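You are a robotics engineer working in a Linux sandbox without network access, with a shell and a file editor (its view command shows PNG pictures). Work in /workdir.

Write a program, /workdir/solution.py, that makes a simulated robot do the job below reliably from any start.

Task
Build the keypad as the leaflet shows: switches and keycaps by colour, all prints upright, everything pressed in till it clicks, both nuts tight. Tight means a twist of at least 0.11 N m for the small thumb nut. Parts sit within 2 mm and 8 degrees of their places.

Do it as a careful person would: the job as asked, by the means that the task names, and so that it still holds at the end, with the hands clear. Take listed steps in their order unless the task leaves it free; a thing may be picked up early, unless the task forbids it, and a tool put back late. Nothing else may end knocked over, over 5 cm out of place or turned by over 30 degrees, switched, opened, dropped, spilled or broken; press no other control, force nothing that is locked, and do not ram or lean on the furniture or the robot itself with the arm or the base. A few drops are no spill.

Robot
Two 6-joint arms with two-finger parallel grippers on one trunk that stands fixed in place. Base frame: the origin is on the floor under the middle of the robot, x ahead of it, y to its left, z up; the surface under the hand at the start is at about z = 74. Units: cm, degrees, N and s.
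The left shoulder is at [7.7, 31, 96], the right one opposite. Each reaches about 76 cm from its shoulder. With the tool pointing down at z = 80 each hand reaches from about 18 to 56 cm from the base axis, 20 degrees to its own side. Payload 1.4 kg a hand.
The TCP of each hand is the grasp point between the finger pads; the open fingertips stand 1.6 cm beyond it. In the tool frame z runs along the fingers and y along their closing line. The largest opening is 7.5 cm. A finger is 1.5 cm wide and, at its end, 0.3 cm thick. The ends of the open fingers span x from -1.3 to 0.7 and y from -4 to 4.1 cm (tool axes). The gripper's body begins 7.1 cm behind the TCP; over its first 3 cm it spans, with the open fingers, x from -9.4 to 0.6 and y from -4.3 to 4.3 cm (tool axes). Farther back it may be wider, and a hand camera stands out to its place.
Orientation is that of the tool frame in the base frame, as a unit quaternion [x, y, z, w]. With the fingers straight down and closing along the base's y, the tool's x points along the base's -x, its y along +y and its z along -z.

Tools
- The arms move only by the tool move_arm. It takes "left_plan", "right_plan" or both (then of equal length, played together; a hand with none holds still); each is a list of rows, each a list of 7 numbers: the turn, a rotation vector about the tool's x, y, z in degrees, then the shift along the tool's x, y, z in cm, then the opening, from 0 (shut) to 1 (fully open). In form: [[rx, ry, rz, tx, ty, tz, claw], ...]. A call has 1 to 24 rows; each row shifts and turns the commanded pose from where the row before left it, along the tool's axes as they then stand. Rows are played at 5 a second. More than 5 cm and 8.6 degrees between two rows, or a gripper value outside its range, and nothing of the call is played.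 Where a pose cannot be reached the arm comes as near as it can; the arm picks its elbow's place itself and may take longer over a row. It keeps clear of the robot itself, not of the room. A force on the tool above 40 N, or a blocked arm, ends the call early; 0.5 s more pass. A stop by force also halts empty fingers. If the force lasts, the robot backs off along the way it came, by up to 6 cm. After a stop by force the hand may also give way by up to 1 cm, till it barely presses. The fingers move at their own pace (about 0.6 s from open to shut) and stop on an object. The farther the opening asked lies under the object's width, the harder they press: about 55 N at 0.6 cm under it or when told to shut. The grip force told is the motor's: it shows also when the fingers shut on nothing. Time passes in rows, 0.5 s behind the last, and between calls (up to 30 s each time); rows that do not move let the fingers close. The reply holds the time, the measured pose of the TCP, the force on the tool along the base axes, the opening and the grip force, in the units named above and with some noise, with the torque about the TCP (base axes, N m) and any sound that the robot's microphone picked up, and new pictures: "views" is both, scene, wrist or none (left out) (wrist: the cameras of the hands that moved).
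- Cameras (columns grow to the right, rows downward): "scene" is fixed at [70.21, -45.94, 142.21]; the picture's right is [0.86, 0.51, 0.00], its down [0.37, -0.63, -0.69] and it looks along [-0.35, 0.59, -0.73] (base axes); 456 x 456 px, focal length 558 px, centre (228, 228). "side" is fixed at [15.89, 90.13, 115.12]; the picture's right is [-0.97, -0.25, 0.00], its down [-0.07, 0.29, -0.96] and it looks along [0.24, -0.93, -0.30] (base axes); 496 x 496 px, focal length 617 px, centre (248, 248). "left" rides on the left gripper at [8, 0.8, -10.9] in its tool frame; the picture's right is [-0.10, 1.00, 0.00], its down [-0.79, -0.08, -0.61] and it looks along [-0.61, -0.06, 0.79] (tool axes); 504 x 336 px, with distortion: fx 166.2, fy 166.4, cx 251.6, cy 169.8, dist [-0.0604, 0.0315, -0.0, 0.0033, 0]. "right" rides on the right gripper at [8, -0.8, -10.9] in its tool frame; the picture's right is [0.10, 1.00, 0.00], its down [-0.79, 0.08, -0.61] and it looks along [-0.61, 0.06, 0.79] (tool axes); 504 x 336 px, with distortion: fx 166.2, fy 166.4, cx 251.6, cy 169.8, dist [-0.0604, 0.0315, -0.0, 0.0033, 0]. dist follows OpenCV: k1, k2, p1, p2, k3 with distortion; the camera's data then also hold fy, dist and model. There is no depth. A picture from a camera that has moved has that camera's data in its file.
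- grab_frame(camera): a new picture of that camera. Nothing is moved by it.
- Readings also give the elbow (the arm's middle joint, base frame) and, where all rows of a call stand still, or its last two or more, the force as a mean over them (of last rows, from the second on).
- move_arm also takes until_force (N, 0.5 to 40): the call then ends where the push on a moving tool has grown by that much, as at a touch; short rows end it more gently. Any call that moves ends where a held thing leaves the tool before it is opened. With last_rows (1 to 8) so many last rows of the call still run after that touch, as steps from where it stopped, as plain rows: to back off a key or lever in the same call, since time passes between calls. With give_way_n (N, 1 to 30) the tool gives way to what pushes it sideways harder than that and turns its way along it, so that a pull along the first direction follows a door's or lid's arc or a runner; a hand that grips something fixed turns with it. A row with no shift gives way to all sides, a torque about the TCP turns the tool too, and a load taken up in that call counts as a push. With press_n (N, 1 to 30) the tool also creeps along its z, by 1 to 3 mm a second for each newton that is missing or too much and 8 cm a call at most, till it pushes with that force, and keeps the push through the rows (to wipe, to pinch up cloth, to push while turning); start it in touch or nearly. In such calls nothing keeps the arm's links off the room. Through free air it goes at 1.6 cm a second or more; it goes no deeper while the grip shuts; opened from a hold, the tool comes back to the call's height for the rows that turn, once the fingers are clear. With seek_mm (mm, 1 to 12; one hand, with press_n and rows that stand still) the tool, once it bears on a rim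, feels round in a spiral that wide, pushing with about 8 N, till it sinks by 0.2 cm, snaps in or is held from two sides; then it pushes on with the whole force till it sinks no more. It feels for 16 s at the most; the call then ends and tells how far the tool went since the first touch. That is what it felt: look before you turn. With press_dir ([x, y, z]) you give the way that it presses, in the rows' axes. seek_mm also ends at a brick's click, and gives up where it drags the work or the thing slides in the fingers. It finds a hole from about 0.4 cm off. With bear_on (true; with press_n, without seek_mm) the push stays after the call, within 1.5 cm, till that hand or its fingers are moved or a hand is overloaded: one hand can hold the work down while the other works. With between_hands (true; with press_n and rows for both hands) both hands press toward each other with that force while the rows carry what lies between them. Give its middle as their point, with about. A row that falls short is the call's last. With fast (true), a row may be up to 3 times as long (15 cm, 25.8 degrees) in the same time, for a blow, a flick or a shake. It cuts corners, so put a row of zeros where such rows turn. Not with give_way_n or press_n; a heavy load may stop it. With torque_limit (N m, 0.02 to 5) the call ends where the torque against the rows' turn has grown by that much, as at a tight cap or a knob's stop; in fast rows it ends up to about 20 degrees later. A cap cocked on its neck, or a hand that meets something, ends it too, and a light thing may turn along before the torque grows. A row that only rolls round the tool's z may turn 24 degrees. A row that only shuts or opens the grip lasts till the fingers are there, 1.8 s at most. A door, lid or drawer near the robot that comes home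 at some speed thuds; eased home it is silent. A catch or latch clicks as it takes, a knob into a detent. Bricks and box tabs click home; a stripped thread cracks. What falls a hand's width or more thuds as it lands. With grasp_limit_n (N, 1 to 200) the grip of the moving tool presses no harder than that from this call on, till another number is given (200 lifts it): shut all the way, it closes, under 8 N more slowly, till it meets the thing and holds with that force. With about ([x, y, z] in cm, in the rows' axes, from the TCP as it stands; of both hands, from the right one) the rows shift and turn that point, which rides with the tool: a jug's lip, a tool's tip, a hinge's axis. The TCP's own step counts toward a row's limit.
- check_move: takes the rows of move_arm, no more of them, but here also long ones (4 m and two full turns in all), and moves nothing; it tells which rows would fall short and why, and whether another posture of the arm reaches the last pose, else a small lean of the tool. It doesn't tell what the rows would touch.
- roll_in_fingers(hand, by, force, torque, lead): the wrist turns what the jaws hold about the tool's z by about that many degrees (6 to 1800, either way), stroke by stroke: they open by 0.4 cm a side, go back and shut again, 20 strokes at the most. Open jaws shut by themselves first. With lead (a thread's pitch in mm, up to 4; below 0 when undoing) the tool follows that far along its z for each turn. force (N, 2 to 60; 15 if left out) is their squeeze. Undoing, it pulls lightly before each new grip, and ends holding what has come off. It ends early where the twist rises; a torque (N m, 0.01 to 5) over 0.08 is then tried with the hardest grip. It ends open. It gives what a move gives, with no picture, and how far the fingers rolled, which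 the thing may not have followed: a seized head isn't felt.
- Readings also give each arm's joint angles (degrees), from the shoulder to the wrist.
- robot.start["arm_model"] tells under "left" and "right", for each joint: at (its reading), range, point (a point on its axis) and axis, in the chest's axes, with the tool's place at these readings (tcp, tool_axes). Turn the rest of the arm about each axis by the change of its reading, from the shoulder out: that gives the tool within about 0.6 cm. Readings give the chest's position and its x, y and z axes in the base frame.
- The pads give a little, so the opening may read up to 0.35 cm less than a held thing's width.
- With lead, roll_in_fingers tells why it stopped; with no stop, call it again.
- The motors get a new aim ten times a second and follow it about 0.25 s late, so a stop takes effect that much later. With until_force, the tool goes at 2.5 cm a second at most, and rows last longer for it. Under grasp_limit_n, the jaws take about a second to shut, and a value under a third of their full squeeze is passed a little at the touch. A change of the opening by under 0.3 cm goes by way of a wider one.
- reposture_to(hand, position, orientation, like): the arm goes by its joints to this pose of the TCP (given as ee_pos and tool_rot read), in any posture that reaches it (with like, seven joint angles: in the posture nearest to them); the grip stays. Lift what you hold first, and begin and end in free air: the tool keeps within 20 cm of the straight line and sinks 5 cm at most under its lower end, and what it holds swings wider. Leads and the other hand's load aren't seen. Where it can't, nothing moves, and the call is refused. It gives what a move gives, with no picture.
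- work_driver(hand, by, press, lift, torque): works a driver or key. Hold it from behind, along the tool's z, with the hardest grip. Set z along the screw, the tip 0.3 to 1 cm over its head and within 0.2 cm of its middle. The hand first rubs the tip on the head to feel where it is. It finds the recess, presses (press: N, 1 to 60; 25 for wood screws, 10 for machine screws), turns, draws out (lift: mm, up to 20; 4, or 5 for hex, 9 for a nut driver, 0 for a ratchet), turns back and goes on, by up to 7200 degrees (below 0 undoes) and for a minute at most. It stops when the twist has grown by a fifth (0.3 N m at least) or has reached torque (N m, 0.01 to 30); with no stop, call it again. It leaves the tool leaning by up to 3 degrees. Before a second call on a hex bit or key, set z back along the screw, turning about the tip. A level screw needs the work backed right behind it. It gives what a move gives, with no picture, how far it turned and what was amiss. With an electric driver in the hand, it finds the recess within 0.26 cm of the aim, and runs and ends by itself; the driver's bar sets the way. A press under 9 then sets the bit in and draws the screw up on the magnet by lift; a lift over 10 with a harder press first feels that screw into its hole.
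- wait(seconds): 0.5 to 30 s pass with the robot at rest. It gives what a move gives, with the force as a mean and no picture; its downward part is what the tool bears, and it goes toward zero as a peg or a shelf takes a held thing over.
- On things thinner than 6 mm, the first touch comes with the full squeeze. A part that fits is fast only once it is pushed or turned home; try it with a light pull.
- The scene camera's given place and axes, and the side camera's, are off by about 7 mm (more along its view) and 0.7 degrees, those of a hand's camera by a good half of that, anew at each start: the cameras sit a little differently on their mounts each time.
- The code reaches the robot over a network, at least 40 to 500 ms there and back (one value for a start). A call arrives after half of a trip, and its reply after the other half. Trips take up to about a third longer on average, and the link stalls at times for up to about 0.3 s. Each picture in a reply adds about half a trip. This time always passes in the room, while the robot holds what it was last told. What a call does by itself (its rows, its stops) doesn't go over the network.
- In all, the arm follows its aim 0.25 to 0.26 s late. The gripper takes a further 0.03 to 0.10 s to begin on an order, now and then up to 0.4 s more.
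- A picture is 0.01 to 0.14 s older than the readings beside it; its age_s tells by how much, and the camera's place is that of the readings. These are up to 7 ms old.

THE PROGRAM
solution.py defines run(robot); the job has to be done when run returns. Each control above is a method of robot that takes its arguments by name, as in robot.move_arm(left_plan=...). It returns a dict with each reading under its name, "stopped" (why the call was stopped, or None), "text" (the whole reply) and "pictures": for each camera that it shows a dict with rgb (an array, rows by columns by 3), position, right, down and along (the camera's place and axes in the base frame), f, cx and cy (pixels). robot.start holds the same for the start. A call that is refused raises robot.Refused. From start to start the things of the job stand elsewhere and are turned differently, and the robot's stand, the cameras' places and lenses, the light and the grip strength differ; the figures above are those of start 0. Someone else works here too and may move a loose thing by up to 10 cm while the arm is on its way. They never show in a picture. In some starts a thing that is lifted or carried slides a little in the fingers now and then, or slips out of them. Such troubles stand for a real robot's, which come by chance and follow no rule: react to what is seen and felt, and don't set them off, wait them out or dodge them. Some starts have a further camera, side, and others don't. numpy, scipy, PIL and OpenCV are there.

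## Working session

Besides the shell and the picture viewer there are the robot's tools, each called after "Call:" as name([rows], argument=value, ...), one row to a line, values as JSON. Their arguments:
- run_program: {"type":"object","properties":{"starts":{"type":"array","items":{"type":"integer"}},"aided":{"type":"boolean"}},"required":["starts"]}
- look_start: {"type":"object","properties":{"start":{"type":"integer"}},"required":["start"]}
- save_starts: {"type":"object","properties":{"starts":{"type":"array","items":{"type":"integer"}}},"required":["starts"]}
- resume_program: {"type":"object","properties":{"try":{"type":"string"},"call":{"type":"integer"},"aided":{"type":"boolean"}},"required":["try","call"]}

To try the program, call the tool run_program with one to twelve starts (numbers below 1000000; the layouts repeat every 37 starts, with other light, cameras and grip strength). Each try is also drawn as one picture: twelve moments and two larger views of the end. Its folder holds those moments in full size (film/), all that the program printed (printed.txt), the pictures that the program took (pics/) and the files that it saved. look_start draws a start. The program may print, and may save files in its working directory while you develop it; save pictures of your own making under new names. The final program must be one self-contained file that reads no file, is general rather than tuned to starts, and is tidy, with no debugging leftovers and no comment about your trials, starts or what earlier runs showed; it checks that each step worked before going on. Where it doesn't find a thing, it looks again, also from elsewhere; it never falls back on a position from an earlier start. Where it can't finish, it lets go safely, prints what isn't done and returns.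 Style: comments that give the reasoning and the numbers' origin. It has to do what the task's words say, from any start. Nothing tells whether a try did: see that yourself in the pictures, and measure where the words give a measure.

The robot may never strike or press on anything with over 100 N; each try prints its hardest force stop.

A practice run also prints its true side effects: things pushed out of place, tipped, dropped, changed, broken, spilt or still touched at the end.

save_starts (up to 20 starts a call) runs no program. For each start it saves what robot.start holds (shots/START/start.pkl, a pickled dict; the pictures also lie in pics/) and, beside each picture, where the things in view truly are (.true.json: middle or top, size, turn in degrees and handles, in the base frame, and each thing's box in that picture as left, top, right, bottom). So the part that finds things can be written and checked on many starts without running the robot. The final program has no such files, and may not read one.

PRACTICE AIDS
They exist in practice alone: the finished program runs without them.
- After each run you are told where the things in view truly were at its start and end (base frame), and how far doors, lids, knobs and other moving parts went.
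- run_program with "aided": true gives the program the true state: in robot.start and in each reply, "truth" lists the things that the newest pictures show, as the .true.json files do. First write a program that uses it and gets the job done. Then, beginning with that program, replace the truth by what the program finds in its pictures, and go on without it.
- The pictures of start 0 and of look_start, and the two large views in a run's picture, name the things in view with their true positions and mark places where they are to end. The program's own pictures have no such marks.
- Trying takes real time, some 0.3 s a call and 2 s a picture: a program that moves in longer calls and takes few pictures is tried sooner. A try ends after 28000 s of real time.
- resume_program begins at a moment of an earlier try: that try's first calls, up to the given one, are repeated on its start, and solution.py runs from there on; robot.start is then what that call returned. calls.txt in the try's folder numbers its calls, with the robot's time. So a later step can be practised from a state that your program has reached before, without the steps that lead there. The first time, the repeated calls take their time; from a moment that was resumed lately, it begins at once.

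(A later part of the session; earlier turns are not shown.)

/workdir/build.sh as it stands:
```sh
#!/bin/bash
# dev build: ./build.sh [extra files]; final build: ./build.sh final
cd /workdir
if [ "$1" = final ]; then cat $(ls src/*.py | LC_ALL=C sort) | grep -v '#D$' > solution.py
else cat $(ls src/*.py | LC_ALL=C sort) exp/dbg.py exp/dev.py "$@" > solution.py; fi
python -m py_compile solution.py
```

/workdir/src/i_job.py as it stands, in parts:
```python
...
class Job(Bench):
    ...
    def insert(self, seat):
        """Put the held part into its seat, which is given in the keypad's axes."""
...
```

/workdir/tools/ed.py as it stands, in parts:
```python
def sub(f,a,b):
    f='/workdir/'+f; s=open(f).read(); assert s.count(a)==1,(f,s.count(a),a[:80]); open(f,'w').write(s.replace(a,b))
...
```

```bash
cd /workdir; cat src/h_bench.py exp/dbg.py exp/dev.py exp/k1.py tools/rep.py tools/taps.py tools/s13.py tools/lib.py tools/ed.py; tail -60 tools/log.txt
```

```text
# ---------------------------------------------------------------- moving about and looking

CRUISE = TABLE + 8.7    # with the TCP so high, a held part passes 2 cm over the finished keypad
# Where each hand first looks from: x, y toward its own side, z, roll and lean. The postures differ
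# widely, so that the joints' errors can be told apart.
SURVEY = [(30, 26, 91, 0, 0), (44, 23, 90, 70, 0), (46, 12, 87, -80, 0), (41, 3, 87, 0, 0),
          (31, 5, 87, 75, 0), (36, 12, 86, -20, 24), (27, 15, 89, -60, 0)]


class Bench:
    """The two arms at the table, and what they know of it."""

    def __init__(self, robot):
        self.arms = [Arm(robot, 'left'), Arm(robot, 'right')]
        self.terrain, self.world, self.busy = Terrain(), None, None
        self.pad = Thing('base', Pose(), 'black')       # it takes on the shape of all that is put on it
        self.wanted = [('board', 'green'), ('plate', 'white'), *SMALL_PARTS]    # the parts that lie about
        self.clues, self.covered, self.decoys = [], [], []      # where things were lost, hidden or falsely found

    def travel(self, arm, goal, opening=None, load=np.zeros((0, 3))):
        """Go up, across and down to a pose. load: the corners of a held part, in tool axes.
        The way across goes by the joints, so it stays within reach."""
        if self.busy not in (None, arm):
            self.park(self.busy)
        self.busy = arm
        arm.rebase()
        if opening:
            arm.claw = opening / FULL_OPENING
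        hand = np.vstack([hand_points(FULL_OPENING), load])

        def lift(pose):
            return max(0, min(max(CRUISE - pose.p[2], self.terrain.lift(pose(hand))), TABLE + 17 - pose.p[2]))
        first, last = (arm.reach(arm.leant(pose.raised(lift(pose)))) for pose in (arm.tool, goal))
        pace = np.array([10, 8, 10, 14, 14, 18]) * (0.55 if len(load) else 1)    # degrees a row; gently with a part
        path = np.linspace(first, last, 2 + int(np.max(abs(last - first) / pace)))
        for joints in path[1:-1]:
            told, J = arm.chain.forward(joints)
            joints[1] += lift(arm.corrected(told, joints)[0]) / J[5, 1]
        across = [arm.chain.forward(joints)[0] for joints in path]
        down = between(across[-1], arm.chain.forward(arm.reach(goal))[0], 2.5)
        if not arm.follow(between(arm.aim, across[0], 3.5) + across + across[-1:] + down, fast=True):
            raise Trouble(f'the {arm.name} arm was stopped on its way')

    def park(self, arm):
        self.busy = None
        self.travel(arm, Pose([24, 38 * arm.side, 94], DOWN), FULL_OPENING)
        self.busy = None

    def allows(self, arm, *poses):
        """Can an arm go through these poses, once the other is out of its way?"""
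        if arm.allows(*poses):
            return True
        if self.busy in (None, arm):
            return False
        self.park(self.busy)
        return arm.allows(*poses)

    def survey(self):
        """Look over the table with both hands, calibrate them by that, and list what lies there."""
        for arm in self.arms:
            self.park(arm)
        shots = []
        for arm in self.arms:
            for x, y, z, roll, lean in SURVEY:
                p = np.array([x, arm.side * y, z])
                R = about_z(arm.bearing(p)) @ about_y(-lean) @ about_z(arm.side * roll) @ DOWN
                with suppress(Trouble):
                    self.travel(arm, arm.leant(Pose(p, R)))
                shots.append(arm.shoot())
            own = shots[-len(SURVEY):]
            share = arm.find_mount(own)
            say('mount', arm.name, share)  #D
            arm.table_colour = table_colour(own)
            for shot in own:
                shot.locate()
                shot.mask_gripper()
        # The views of the middle go first, as they share the most spots.
        self.world = calibrate(self.arms, [shots[k + first] for first in (0, 7) for k in (3, 4, 5, 2, 1, 6, 0)])
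        self.adopt(shots)
        self.update(shots)
        for thing in self.world.things:
            thing.sure &= thing.kind in LONG_PARTS or not self.terrain.crowded(thing.pose.p)

    def sight(self, shot, thing, reach, load):
        """The fit of a known thing in a picture, if it shows well there."""
        long = thing.kind in LONG_PARTS
        seen = shot.pose.inv()(thing.pose.p)
        if norm(seen) > 2.8 * (shot.pose.p[2] - TABLE) or not (long or seen[2] > 3 and shot.clear(shot.pixels(seen), 0)):
            return None
        others = joined(t.shape.hiding().at(t.pose) for t in self.world.things if t is not thing
                        and norm(t.pose.p - thing.pose.p) < 5 + 9 * long + 9 * (t.kind in LONG_PARTS))
        fit = Fit([shot], thing.shape, thing.pose, np.minimum(thing.spread, [0.03, 0.03, 0.1, 0.4, 0.4, 0.2])
                  + [0.003, 0.003, 0, 0, 0, 0.05], reach, others + load)
        if long: shot.long[thing.kind] = (round(fit.share, 2), fit.count)  #D
        return fit if fit.share > 0.45 and (fit.count > 40 if long else fit.in_view > 0.5) else None

    def update(self, shots, load=NOTHING):
        """Bring the map up to date with new pictures. Tells which things they show."""
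        for shot in shots: shot.long = {}  #D
        for reach in (6, 2):
            fits = [(shot, thing, self.sight(shot, thing, reach, load)) for shot in shots for thing in self.world.things]
            fits = [(shot, thing, fit) for shot, thing, fit in fits if fit]
            self.world.adjust([Sighting(shot, thing, fit.pose, fit.info, fit.pull) for shot, thing, fit in fits],
                              keep=reach == 2)
        for shot, thing, fit in fits:
            if fit.in_view > 0.9:
                vote(shot, thing, thing.turns())
        for shot in shots:
            self.terrain.carve(shot, self.world.things)
            keep(self, shot, fits)  #D
        return [thing for _, thing, _ in fits]

    def look(self, arm, thing=None, load=NOTHING):
        """Take a picture, above all of one thing. Returns it, and whether that thing is where it was."""
        shot = arm.shoot()
        for other in self.world.things:
            # Anything may have been nudged; the thing in question is to follow this picture alone.
            self.world.loosen(other, np.minimum(other.spread, [0.01, 0.01, 0.02, 0.15, 0.15, 0.05])
                              * (other.spread > 0.01) * (1 if other is thing else 0.1))
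        shown = self.update([shot], load)
        arm.slip = shot.slip
        return shot, thing in shown

    def view(self, place, roll=0, height=CRUISE, thing=None):
        """Look at a place from above, with the nearer hand if it can."""
        for arm in sorted(self.arms, key=lambda arm: norm(place[:2] - arm.shoulder[:2])):
            outward = about_z(arm.bearing(np.r_[place[:2], 0]))
            p = arm.shoulder + outward[:, 0] * np.clip(norm(place[:2] - arm.shoulder[:2]) - 4, 27, 54)
            pose = Pose([max(p[0], 28), p[1], height], outward @ about_z(roll) @ DOWN)
            with suppress(Trouble):
                pose = arm.leant(pose.raised(min(8, self.terrain.lift(pose(hand_points(FULL_OPENING))))))
                if self.allows(arm, pose):
                    self.travel(arm, pose, FULL_OPENING)
                    break
        return self.look(self.busy or self.arms[0], thing)

    def missing(self):
        missing = list(self.wanted)
        for thing in self.world.things:
            if thing is not self.pad:
                missing.remove((thing.kind, thing.colour))
        return missing

    def adopt(self, shots):
        """Add to the map what some new pictures show of the things that are missing."""
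        long = [Thing(kind, Pose(), colour) for kind, colour in self.missing()[::-1] if kind in LONG_PARTS]
        for thing in long + [self.pad] * (self.pad not in self.world.things):
            pose = find_long(shots, thing, [t.pose for t in self.world.things if t.kind in LONG_PARTS
                                            and (t is not self.pad or len(shots) > 3)])
            say('  adopt', thing.name, pose and ps(pose))  #D
            if pose:
                thing.pose = pose if thing is not self.pad else standing(*pose.p[:2], pose.yaw)
                thing.sure = True
                self.world.add(thing)
        small = [part for part in self.missing() if part[0] not in LONG_PARTS]
        for score, thing in find_small(shots, small, self.world.things) if small else ():
            decoy = any(name == thing.name and norm(p - thing.pose.p) < 1.5 for name, p in self.decoys)
            if score > (0.75 if decoy else 0.4) and (thing.kind, thing.colour) in self.missing():
                thing.sure = score > 0.8 and not (len(shots) < 3 and self.terrain.crowded(thing.pose.p))
                self.world.add(thing)
                if len(shots) < 14 or score < 0.8: say('  adopt', thing.name, ps(thing.pose), float(score))  #D
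        if len(shots) == 14: say('  missing', self.missing())  #D

    def confirm(self, thing, shot, shown):
        """Is the thing what and where it was taken to be? If not, the map is put right by this picture."""
        if shown and thing.kind not in LONG_PARTS:
            score, found = identify([shot], thing.pose.p)
            say('  identify', thing.name, '->', found and found.name, float(score), 'votes', thing.votes)  #D
            shown = score > 0.35 and (found.name == thing.name or score < 0.6)
        if not shown:
            say('  NOT THERE', thing.name, ps(thing.pose), shot.long)  #D
            self.world.drop(thing)
            self.clues.insert(0, thing.pose.p)
            self.decoys.append((thing.name, thing.pose.p))
            self.adopt([shot])
        thing.sure = shown or thing.sure and thing in self.world.things
        return thing in self.world.things and shown

    def search(self, place, turn=0):
        self.adopt([self.view(place, turn + roll, CRUISE + 3)[0] for roll in (-35, 35)])

    def find(self, kind, colour, near):
        """A thing of this kind, the nearest to a point. If none is known, look where things were last
        seen, then over the whole table, and once more from other sides."""
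        grid = [np.array([self.terrain.edge + x, y * side]) for side, ys in ((1, (8, 26)), (-1, (26, 8)))
                for y in ys for x in (10, 28, 42)[::1 if y == 8 else -1]]
        for place, turn in [*product(self.clues[:2] + self.covered, [0]), *product(grid, [0]), *product(grid, [50]), (None, 0)]:
            for _ in range(4):
                known = [t for t in self.world.things if t.kind == kind and (t is self.pad or t.colour == colour)]
                thing = min(known, key=lambda t: norm(t.pose.p - near) + 50 * (not t.sure), default=None)
                if thing and (thing.sure or self.confirm(thing, *self.view(thing.pose.p, thing=thing))):
                    return thing
            if place is not None:
                say('  search', kind, colour, place, turn)  #D
                self.search(place, turn)
        raise NotFound(f'the {colour} {kind} is nowhere to be seen')
import pickle,time,os
np.set_printoptions(precision=2, suppress=True, linewidth=170)
def kind_of(name):
    for k,w in(('base','base'),('board','board'),('plate','plate'),('nut','nut'),('knob','knob'),('display','display'),('controller','controller'),('switch','key switch'),('cap','keycap')):
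        if w in name: return k
def draw(shot,items,sc=2,crop=None):
    im=cv2.resize(shot.rgb[:,:,::-1].astype(np.uint8),None,fx=sc,fy=sc,interpolation=cv2.INTER_CUBIC)
    for sh,pose,*col in items:
        s=sh.seen_from(pose.inv()(shot.pose.p)); u=shot.project(pose(s[:,:3]))
        for a in u[shot.clear(u)]: cv2.circle(im,tuple(np.round((a+0.5)*sc-0.5).astype(int)),0 if sc<4 else 1,col[0] if col else(255,0,255),-1)
    return im if crop is None else im[crop[1]*sc:crop[3]*sc,crop[0]*sc:crop[2]*sc]
def truth_things(T):
    return [Thing(kind_of(t['name']),standing(*t['centre'][:2],t['yaw'],t['foot_top_z'][0]),t['name'].split()[0] if 'key' in t['name'].split()[1][:3] else None) for t in T if kind_of(t['name'])]
def say(*a):
    open('log.txt','a').write(' '.join(f'{x:.2f}' if isinstance(x,float) else str(x) for x in a)+'\n')
def ps(P): return f'[{P.p[0]:.2f} {P.p[1]:.2f} {P.p[2]:.2f} yaw {P.yaw:.1f} tilt {P.tilt:.1f}]'
class Counted:
    def __init__(s,r): s.r=r; s.n=0; s.start=r.start; s.Refused=r.Refused; s.truth=r.start.get('truth'); s.time=0
    def __getattr__(s,k):
        f=getattr(s.r,k)
        def g(**kw):
            rep=f(**kw); s.n+=1; s.time=rep.get('time_s',s.time)
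            if rep.get('truth'): s.truth=rep['truth']
            x=[l for l in rep['text'].split('\n') if not l.startswith(('left_','right_','time','chest','truth','stops so'))and l and l not in('taken','every row is in reach') and 'joints allow' not in l]
            if x: open('texts.txt','a').write(f"{s.n} {s.time} {k} {x}"[:600]+'\n')
            if rep.get('stopped') or k!='check_move' and 'out of reach' in rep['text']: say('  !!',s.n,x)
            return rep
        return g
SHOTS=[]; TAPS=[]; T0=time.time(); START=int(os.getcwd().split('start')[-1]) if 'start' in os.getcwd() else 0
def clock(job): r=job.arms[0].robot; return f'[n {r.n} t {r.time:.0f} real {time.time()-T0:.0f} cpu {time.process_time():.0f}]'
def heard(arm): return ' '.join(l for l in arm.reply['text'].split('\n') if 'heard' in l)
def P2(P): return (P.p.copy(),P.R.copy())
def keep(job,shot,fits):
    a=shot.arm; h=getattr(job,'hold',None)
    SHOTS.append(dict(n=a.robot.n,arm=a.name,png=cv2.imencode('.png',shot.rgb.astype(np.uint8))[1],pose=P2(shot.pose),mount=P2(a.mount),read=P2(shot.read),joints=shot.joints,slip=shot.slip,errors=a.errors.copy(),table=a.table_colour,
        opening=shot.opening,focal=shot.focal,centre=shot.centre,lens=shot.lens,things=[(t.kind,t.colour,*P2(t.pose),t.votes.copy(),[round(f.share,2) for s,u,f in fits if u is t and s is shot]) for t in job.world.things],
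        hold=h and (h.thing.kind,h.thing.colour,*P2(h.pose)),placed=list(PLACED),truth=a.robot.truth))
    if len(SHOTS)%10==0: dump(job)
PLACED=[]
def dump(job):
    pickle.dump(dict(shots=SHOTS,taps=TAPS,bound=job.terrain.bound,model={k:job.arms[0].robot.start[k] for k in('arm_model','chest position','chest axes')}),open('dev.pkl','wb'))
def after(job,arm,thing,seat):
    if thing: PLACED.append((thing.kind,thing.colour,*P2(seat)))
    if not arm.robot.truth: return
    job.look(arm,job.pad); T=arm.robot.truth; B=[t for t in T if t['name']=='keypad base']
    if B:
        B=standing(*B[0]['centre'][:2],B[0]['yaw']); rel=[(t['name'],B.inv()(t['centre'])[:2].round(1).tolist(),round(t['foot_top_z'][0]-74,2),round(wrap(t['yaw']-B.yaw)),t['tilt']) for t in T[1:] if norm(B.inv()(t['centre'])[:2]-seat.p[:2])<1 and (thing is None and 'nut' in t['name'] or thing and kind_of(t['name'])==thing.kind)]
        say('  TRUTH',rel,'base',B.p[:2],round(B.yaw))
SKIP=lambda kind,colour:False
def skip(job,kind,colour): return SKIP(kind,colour)
def SKIP(kind,colour):
    return kind in('screw',) or kind in('switch','cap') and colour not in('blue','green')
#!/usr/bin/env python
"""compact report of a batch: python tools/rep.py 022 [starts]"""
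import sys,glob,re
run=sys.argv[1]; only=sys.argv[2:]
AB={'board':'Bo','plate':'Pl','nut':'Nu','display':'Di','controller':'Co','knob':'Kn'}
for d in sorted(glob.glob(f'/workdir/runs/{run}_start*'),key=lambda s:int(s.split('start')[1])):
    s=d.split('start')[1]
    if only and s not in only: continue
    try: L=open(d+'/log.txt').read().split('\n')
    except: print(s,'no log'); continue
    out=[];taps=0;ev='';last=''
    for l in L:
        if '[n ' in l: last=l[l.rindex('[n '):]
        if 'tap aim' in l: taps+=1
        if 'set down' in l: ev+='v'
        if 'NO CLICK' in l: ev+='!NC'
        if 'TROUBLE' in l: ev+='!T('+re.sub(r'\[n .*','',l.split('TROUBLE')[1]).strip()[:44]+')'
        if 'GAVE UP' in l: out.append(ev+'GAVEUP:'+' '.join(l.split()[2:4])); ev='';taps=0
        if '  search' in l: ev+='s'
        if '!!' in l and 'torque grew' not in l: ev+='!!'
        if l.startswith('  IN '):
            w=l.split(); nm=AB.get(w[1]) or w[2][0].upper()+w[1][0]; a=w[2] if w[1] in AB else w[3]
            out.append(f'{nm}{a[0].upper()}{taps}{ev}'); taps=0; ev=''
        if l.startswith('  stopped'): out.append('scr'+l.split()[1]+ev); ev=''
    print(s,' '.join(out),ev,last)
import sys,glob,pickle,numpy as np
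from itertools import groupby
np.set_printoptions(precision=2,suppress=True,linewidth=170,floatmode='fixed')
for run in sys.argv[1:]:
  for d in sorted(glob.glob(f'runs/{run}_start*')):
    try: T=pickle.load(open(d+'/dev.pkl','rb'))['taps']
    except Exception as e: continue
    for key,g in groupby(T,lambda t:(t[0],t[1],tuple(t[2].round(3)))):
        g=list(g); name,arm,p,R,_,PR=g[0][:6]
        # level tool axes
        y=R[:,1].copy(); y[2]=0; y/=np.linalg.norm(y); x=np.cross(y,[0,0,-1.]); A=np.c_[x,y,[0,0,1]]
        L=np.array([t[4][3:]@A for t in g]); ok=L[:,2]<L[:,2].max()-0.2 if len(g)>1 else L[:,2]<9
        lean=np.degrees(np.arcsin(R[:,2]@x)); head=np.degrees(np.arctan2(*(x@PR)[1::-1]))
        if len(g)>2: print(d[-2:],f'{name[:11]:11s}',arm[0],f'lean {lean:3.0f} camdir {head:4.0f} n {len(g):2d}','in',L[ok][-1] if ok.any() else '-', 'miss mean',L[~ok].mean(0),'sd',L[~ok].std(0)[:2])
from lib import *
import types
OUT=[]
def say(*a): OUT.append(' '.join(f'{x:.1f}' if isinstance(x,float) else str(x) for x in a[1:]))
def seat_of(th,n):
    xy={'board':(0,0),'plate':(0,0),'nut':STUDS[n%2],'knob':SHAFTS[n%2]}.get(th.kind) or WINDOWS.get(th.kind) or KEYS[KEY_COLOURS.index(th.colour)]
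    return Pose([*xy,SPECS[th.kind].seat])
for s in map(int,sys.argv[1:]):
    st=pickle.load(open(f'/workdir/shots/{s}/start.pkl','rb')); rob=FakeRobot(st); arms=[Arm(rob,n) for n in('left','right')]
    T=json.load(open(glob.glob(f'/workdir/shots/{s}/pics/*scene*.true.json')[0]))['things']; TT=truth_things(T); te=Terrain(); te.bound=te.likely=np.full(te.bound.shape,TABLE); te.edge=15
    te.free=lambda things:np.zeros(te.bound.shape)
    pad=TT[0]; t0=time.time(); OUT.clear()
    b=types.SimpleNamespace(arms=arms,terrain=te,pad=pad,world=types.SimpleNamespace(things=list(TT)),allows=lambda *a:True)
    for th in TT[1:3]:
        th.pose=standing(*th.pose.p[:2],th.pose.yaw,75.2)
        try: Planner(b,th).plan(pad.pose*seat_of(th,0))
        except Trouble as e: OUT.append(str(e))
        b.world.things.remove(th)
    print(s,'|'.join(OUT).replace("'",'').replace(' tilt 0.0',''),'%.1f'%(time.time()-t0))
import glob,pickle,sys,json,time,os
sys.path.insert(0,'/workdir/tools')
from mont import mont
for f in sorted(glob.glob('/workdir/src/*.py')): exec(compile(open(f).read(),f,'exec'))
np.set_printoptions(precision=2, suppress=True, linewidth=170)
exec(open('/workdir/exp/dbg.py').read())
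class FakeRobot:
    def __init__(s,start): s.start=start
def sub(f,a,b):
    f='/workdir/'+f; s=open(f).read(); assert s.count(a)==1,(f,s.count(a),a[:80]); open(f,'w').write(s.replace(a,b))
def cut(f,start,end,b):
    """replace from `start` up to (not including) `end`"""
    f='/workdir/'+f; s=open(f).read(); assert s.count(start)==1,(f,s.count(start),start); i=s.index(start); j=s.index(end,i+1) if end else len(s); open(f,'w').write(s[:i]+b+s[j:])
  plan board cost 0.63 left 0 -8 (0, 0, 0) direct
  plan board cost 7.00 left 0 0 (-6.0, 1.5, 0) ('via', '[37.20 12.20 75.67 yaw 3.0 tilt 0.0]', 'left', 0, 0, -4)
  plan plate cost 0.99 right 180 -8 (0, 0, 0) direct
  plan plate cost 4.68 left 180 -16 (0, 0, 0) direct
  plan board cost 7.00 left 60 0 (-6.0, 1.5, 0) ('via', '[35.30 6.00 75.67 yaw 180.0 tilt 0.0]', 'right', 180, 0, 4)
  plan plate cost 0.00 left 0 0 (0, 0, 0) direct
  plan board cost 2.83 left 0 0 (4, 0, 0) direct
  plan board cost 3.20 right 0 -8 (4, 0, 0) direct
  plan plate cost 1.25 right 0 8 (0, 0, 0) direct
  plan plate cost 0.00 right 180 0 (0, 0, 0) direct
  plan board cost 7.11 left 240 -8 (-6.0, 1.5, 0) ('via', '[36.00 12.80 75.67 yaw 0.0 tilt 0.0]', 'left', 0, 0, -4)
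  plan board cost 7.62 left 270 24 (6.0, 1.5, 0) ('via', '[41.60 3.80 75.67 yaw 3.0 tilt 0.0]', 'left', 0, 0, -4)
  plan plate cost 0.93 left 0 8 (0, 0, 0) direct
  plan board cost 0.00 left 0 0 (0, 0, 0) direct
  plan plate cost 0.00 left 0 0 (0, 0, 0) direct
  plan board cost 1.04 left 0 8 (0, 0, 0) direct
  plan plate cost 4.28 left 180 8 (0, 0, 0) direct
  plan plate cost 6.26 right 0 32 (0, 0, 0) ('via', '[46.00 7.80 75.90 yaw 20.0 tilt 0.0]', 'left', 0, 0, 0)
  plan board cost 3.02 right 180 -8 (-4, 0, 0) direct
  plan board cost 7.26 right 180 32 (4, 0, 0) direct
  plan plate cost 0.00 right 180 0 (0, 0, 0) direct
  plan plate cost 4.53 left 180 24 (4, 0, 0) direct
  plan board cost 0.76 right 180 8 (0, 0, 0) direct
  plan plate cost 0.00 left 0 0 (0, 0, 0) direct
  plan board cost 0.03 right 180 0 (0, 0, 0) direct
  plan board cost 0.88 right 0 0 (0, 0, 0) direct
  plan plate cost 2.53 left 180 16 (0, 0, 0) direct
  plan plate cost 0.88 right 0 0 (0, 0, 0) direct
  plan board cost 7.00 left 30 0 (-6.0, 1.5, 0) ('via', '[33.60 9.60 75.67 yaw -8.0 tilt 0.0]', 'left', 0, 0, -4)
  plan board cost 8.25 left 30 32 (-6.0, 1.5, 0) ('via', '[44.80 -1.20 75.67 yaw 15.0 tilt 0.0]', 'right', 0, 0, -4)
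  plan plate cost 0.02 left 0 0 (0, 0, 0) direct
  plan plate cost 0.73 right 180 0 (0, 0, 0) direct
  plan board cost 1.60 right 180 0 (4, 0, 0) direct
  plan plate cost 1.48 right 180 -8 (0, 0, 0) direct
  plan board cost 7.00 left 30 0 (-6.0, 1.5, 0) ('via', '[35.80 11.80 75.67 yaw 0.0 tilt 0.0]', 'left', 0, 0, -4)
  plan plate cost 1.37 right 180 16 (0, 0, 0) direct
```

```bash
cd /workdir; cat > exp/k2.py <<'E'
def SKIP(kind,colour):
    return kind in('switch','cap') and colour not in('blue','green')
E
python - <<'E'
import sys; sys.path.insert(0,'tools')
from ed import *
sub('tools/rep.py',"""        if 'NO CLICK' in l: ev+='!NC'
""","""        if l.startswith('   poke') and out: out[-1]+='p'+('*' if 'snap' in l else '')
        if 'pop' in l: ev+='(pop)'
        if l.startswith('  twist') and out: out[-1]+='+' if 'torque' in l else '-'
""")
E
./build.sh exp/k2.py && echo ok
```

```text
ok
```

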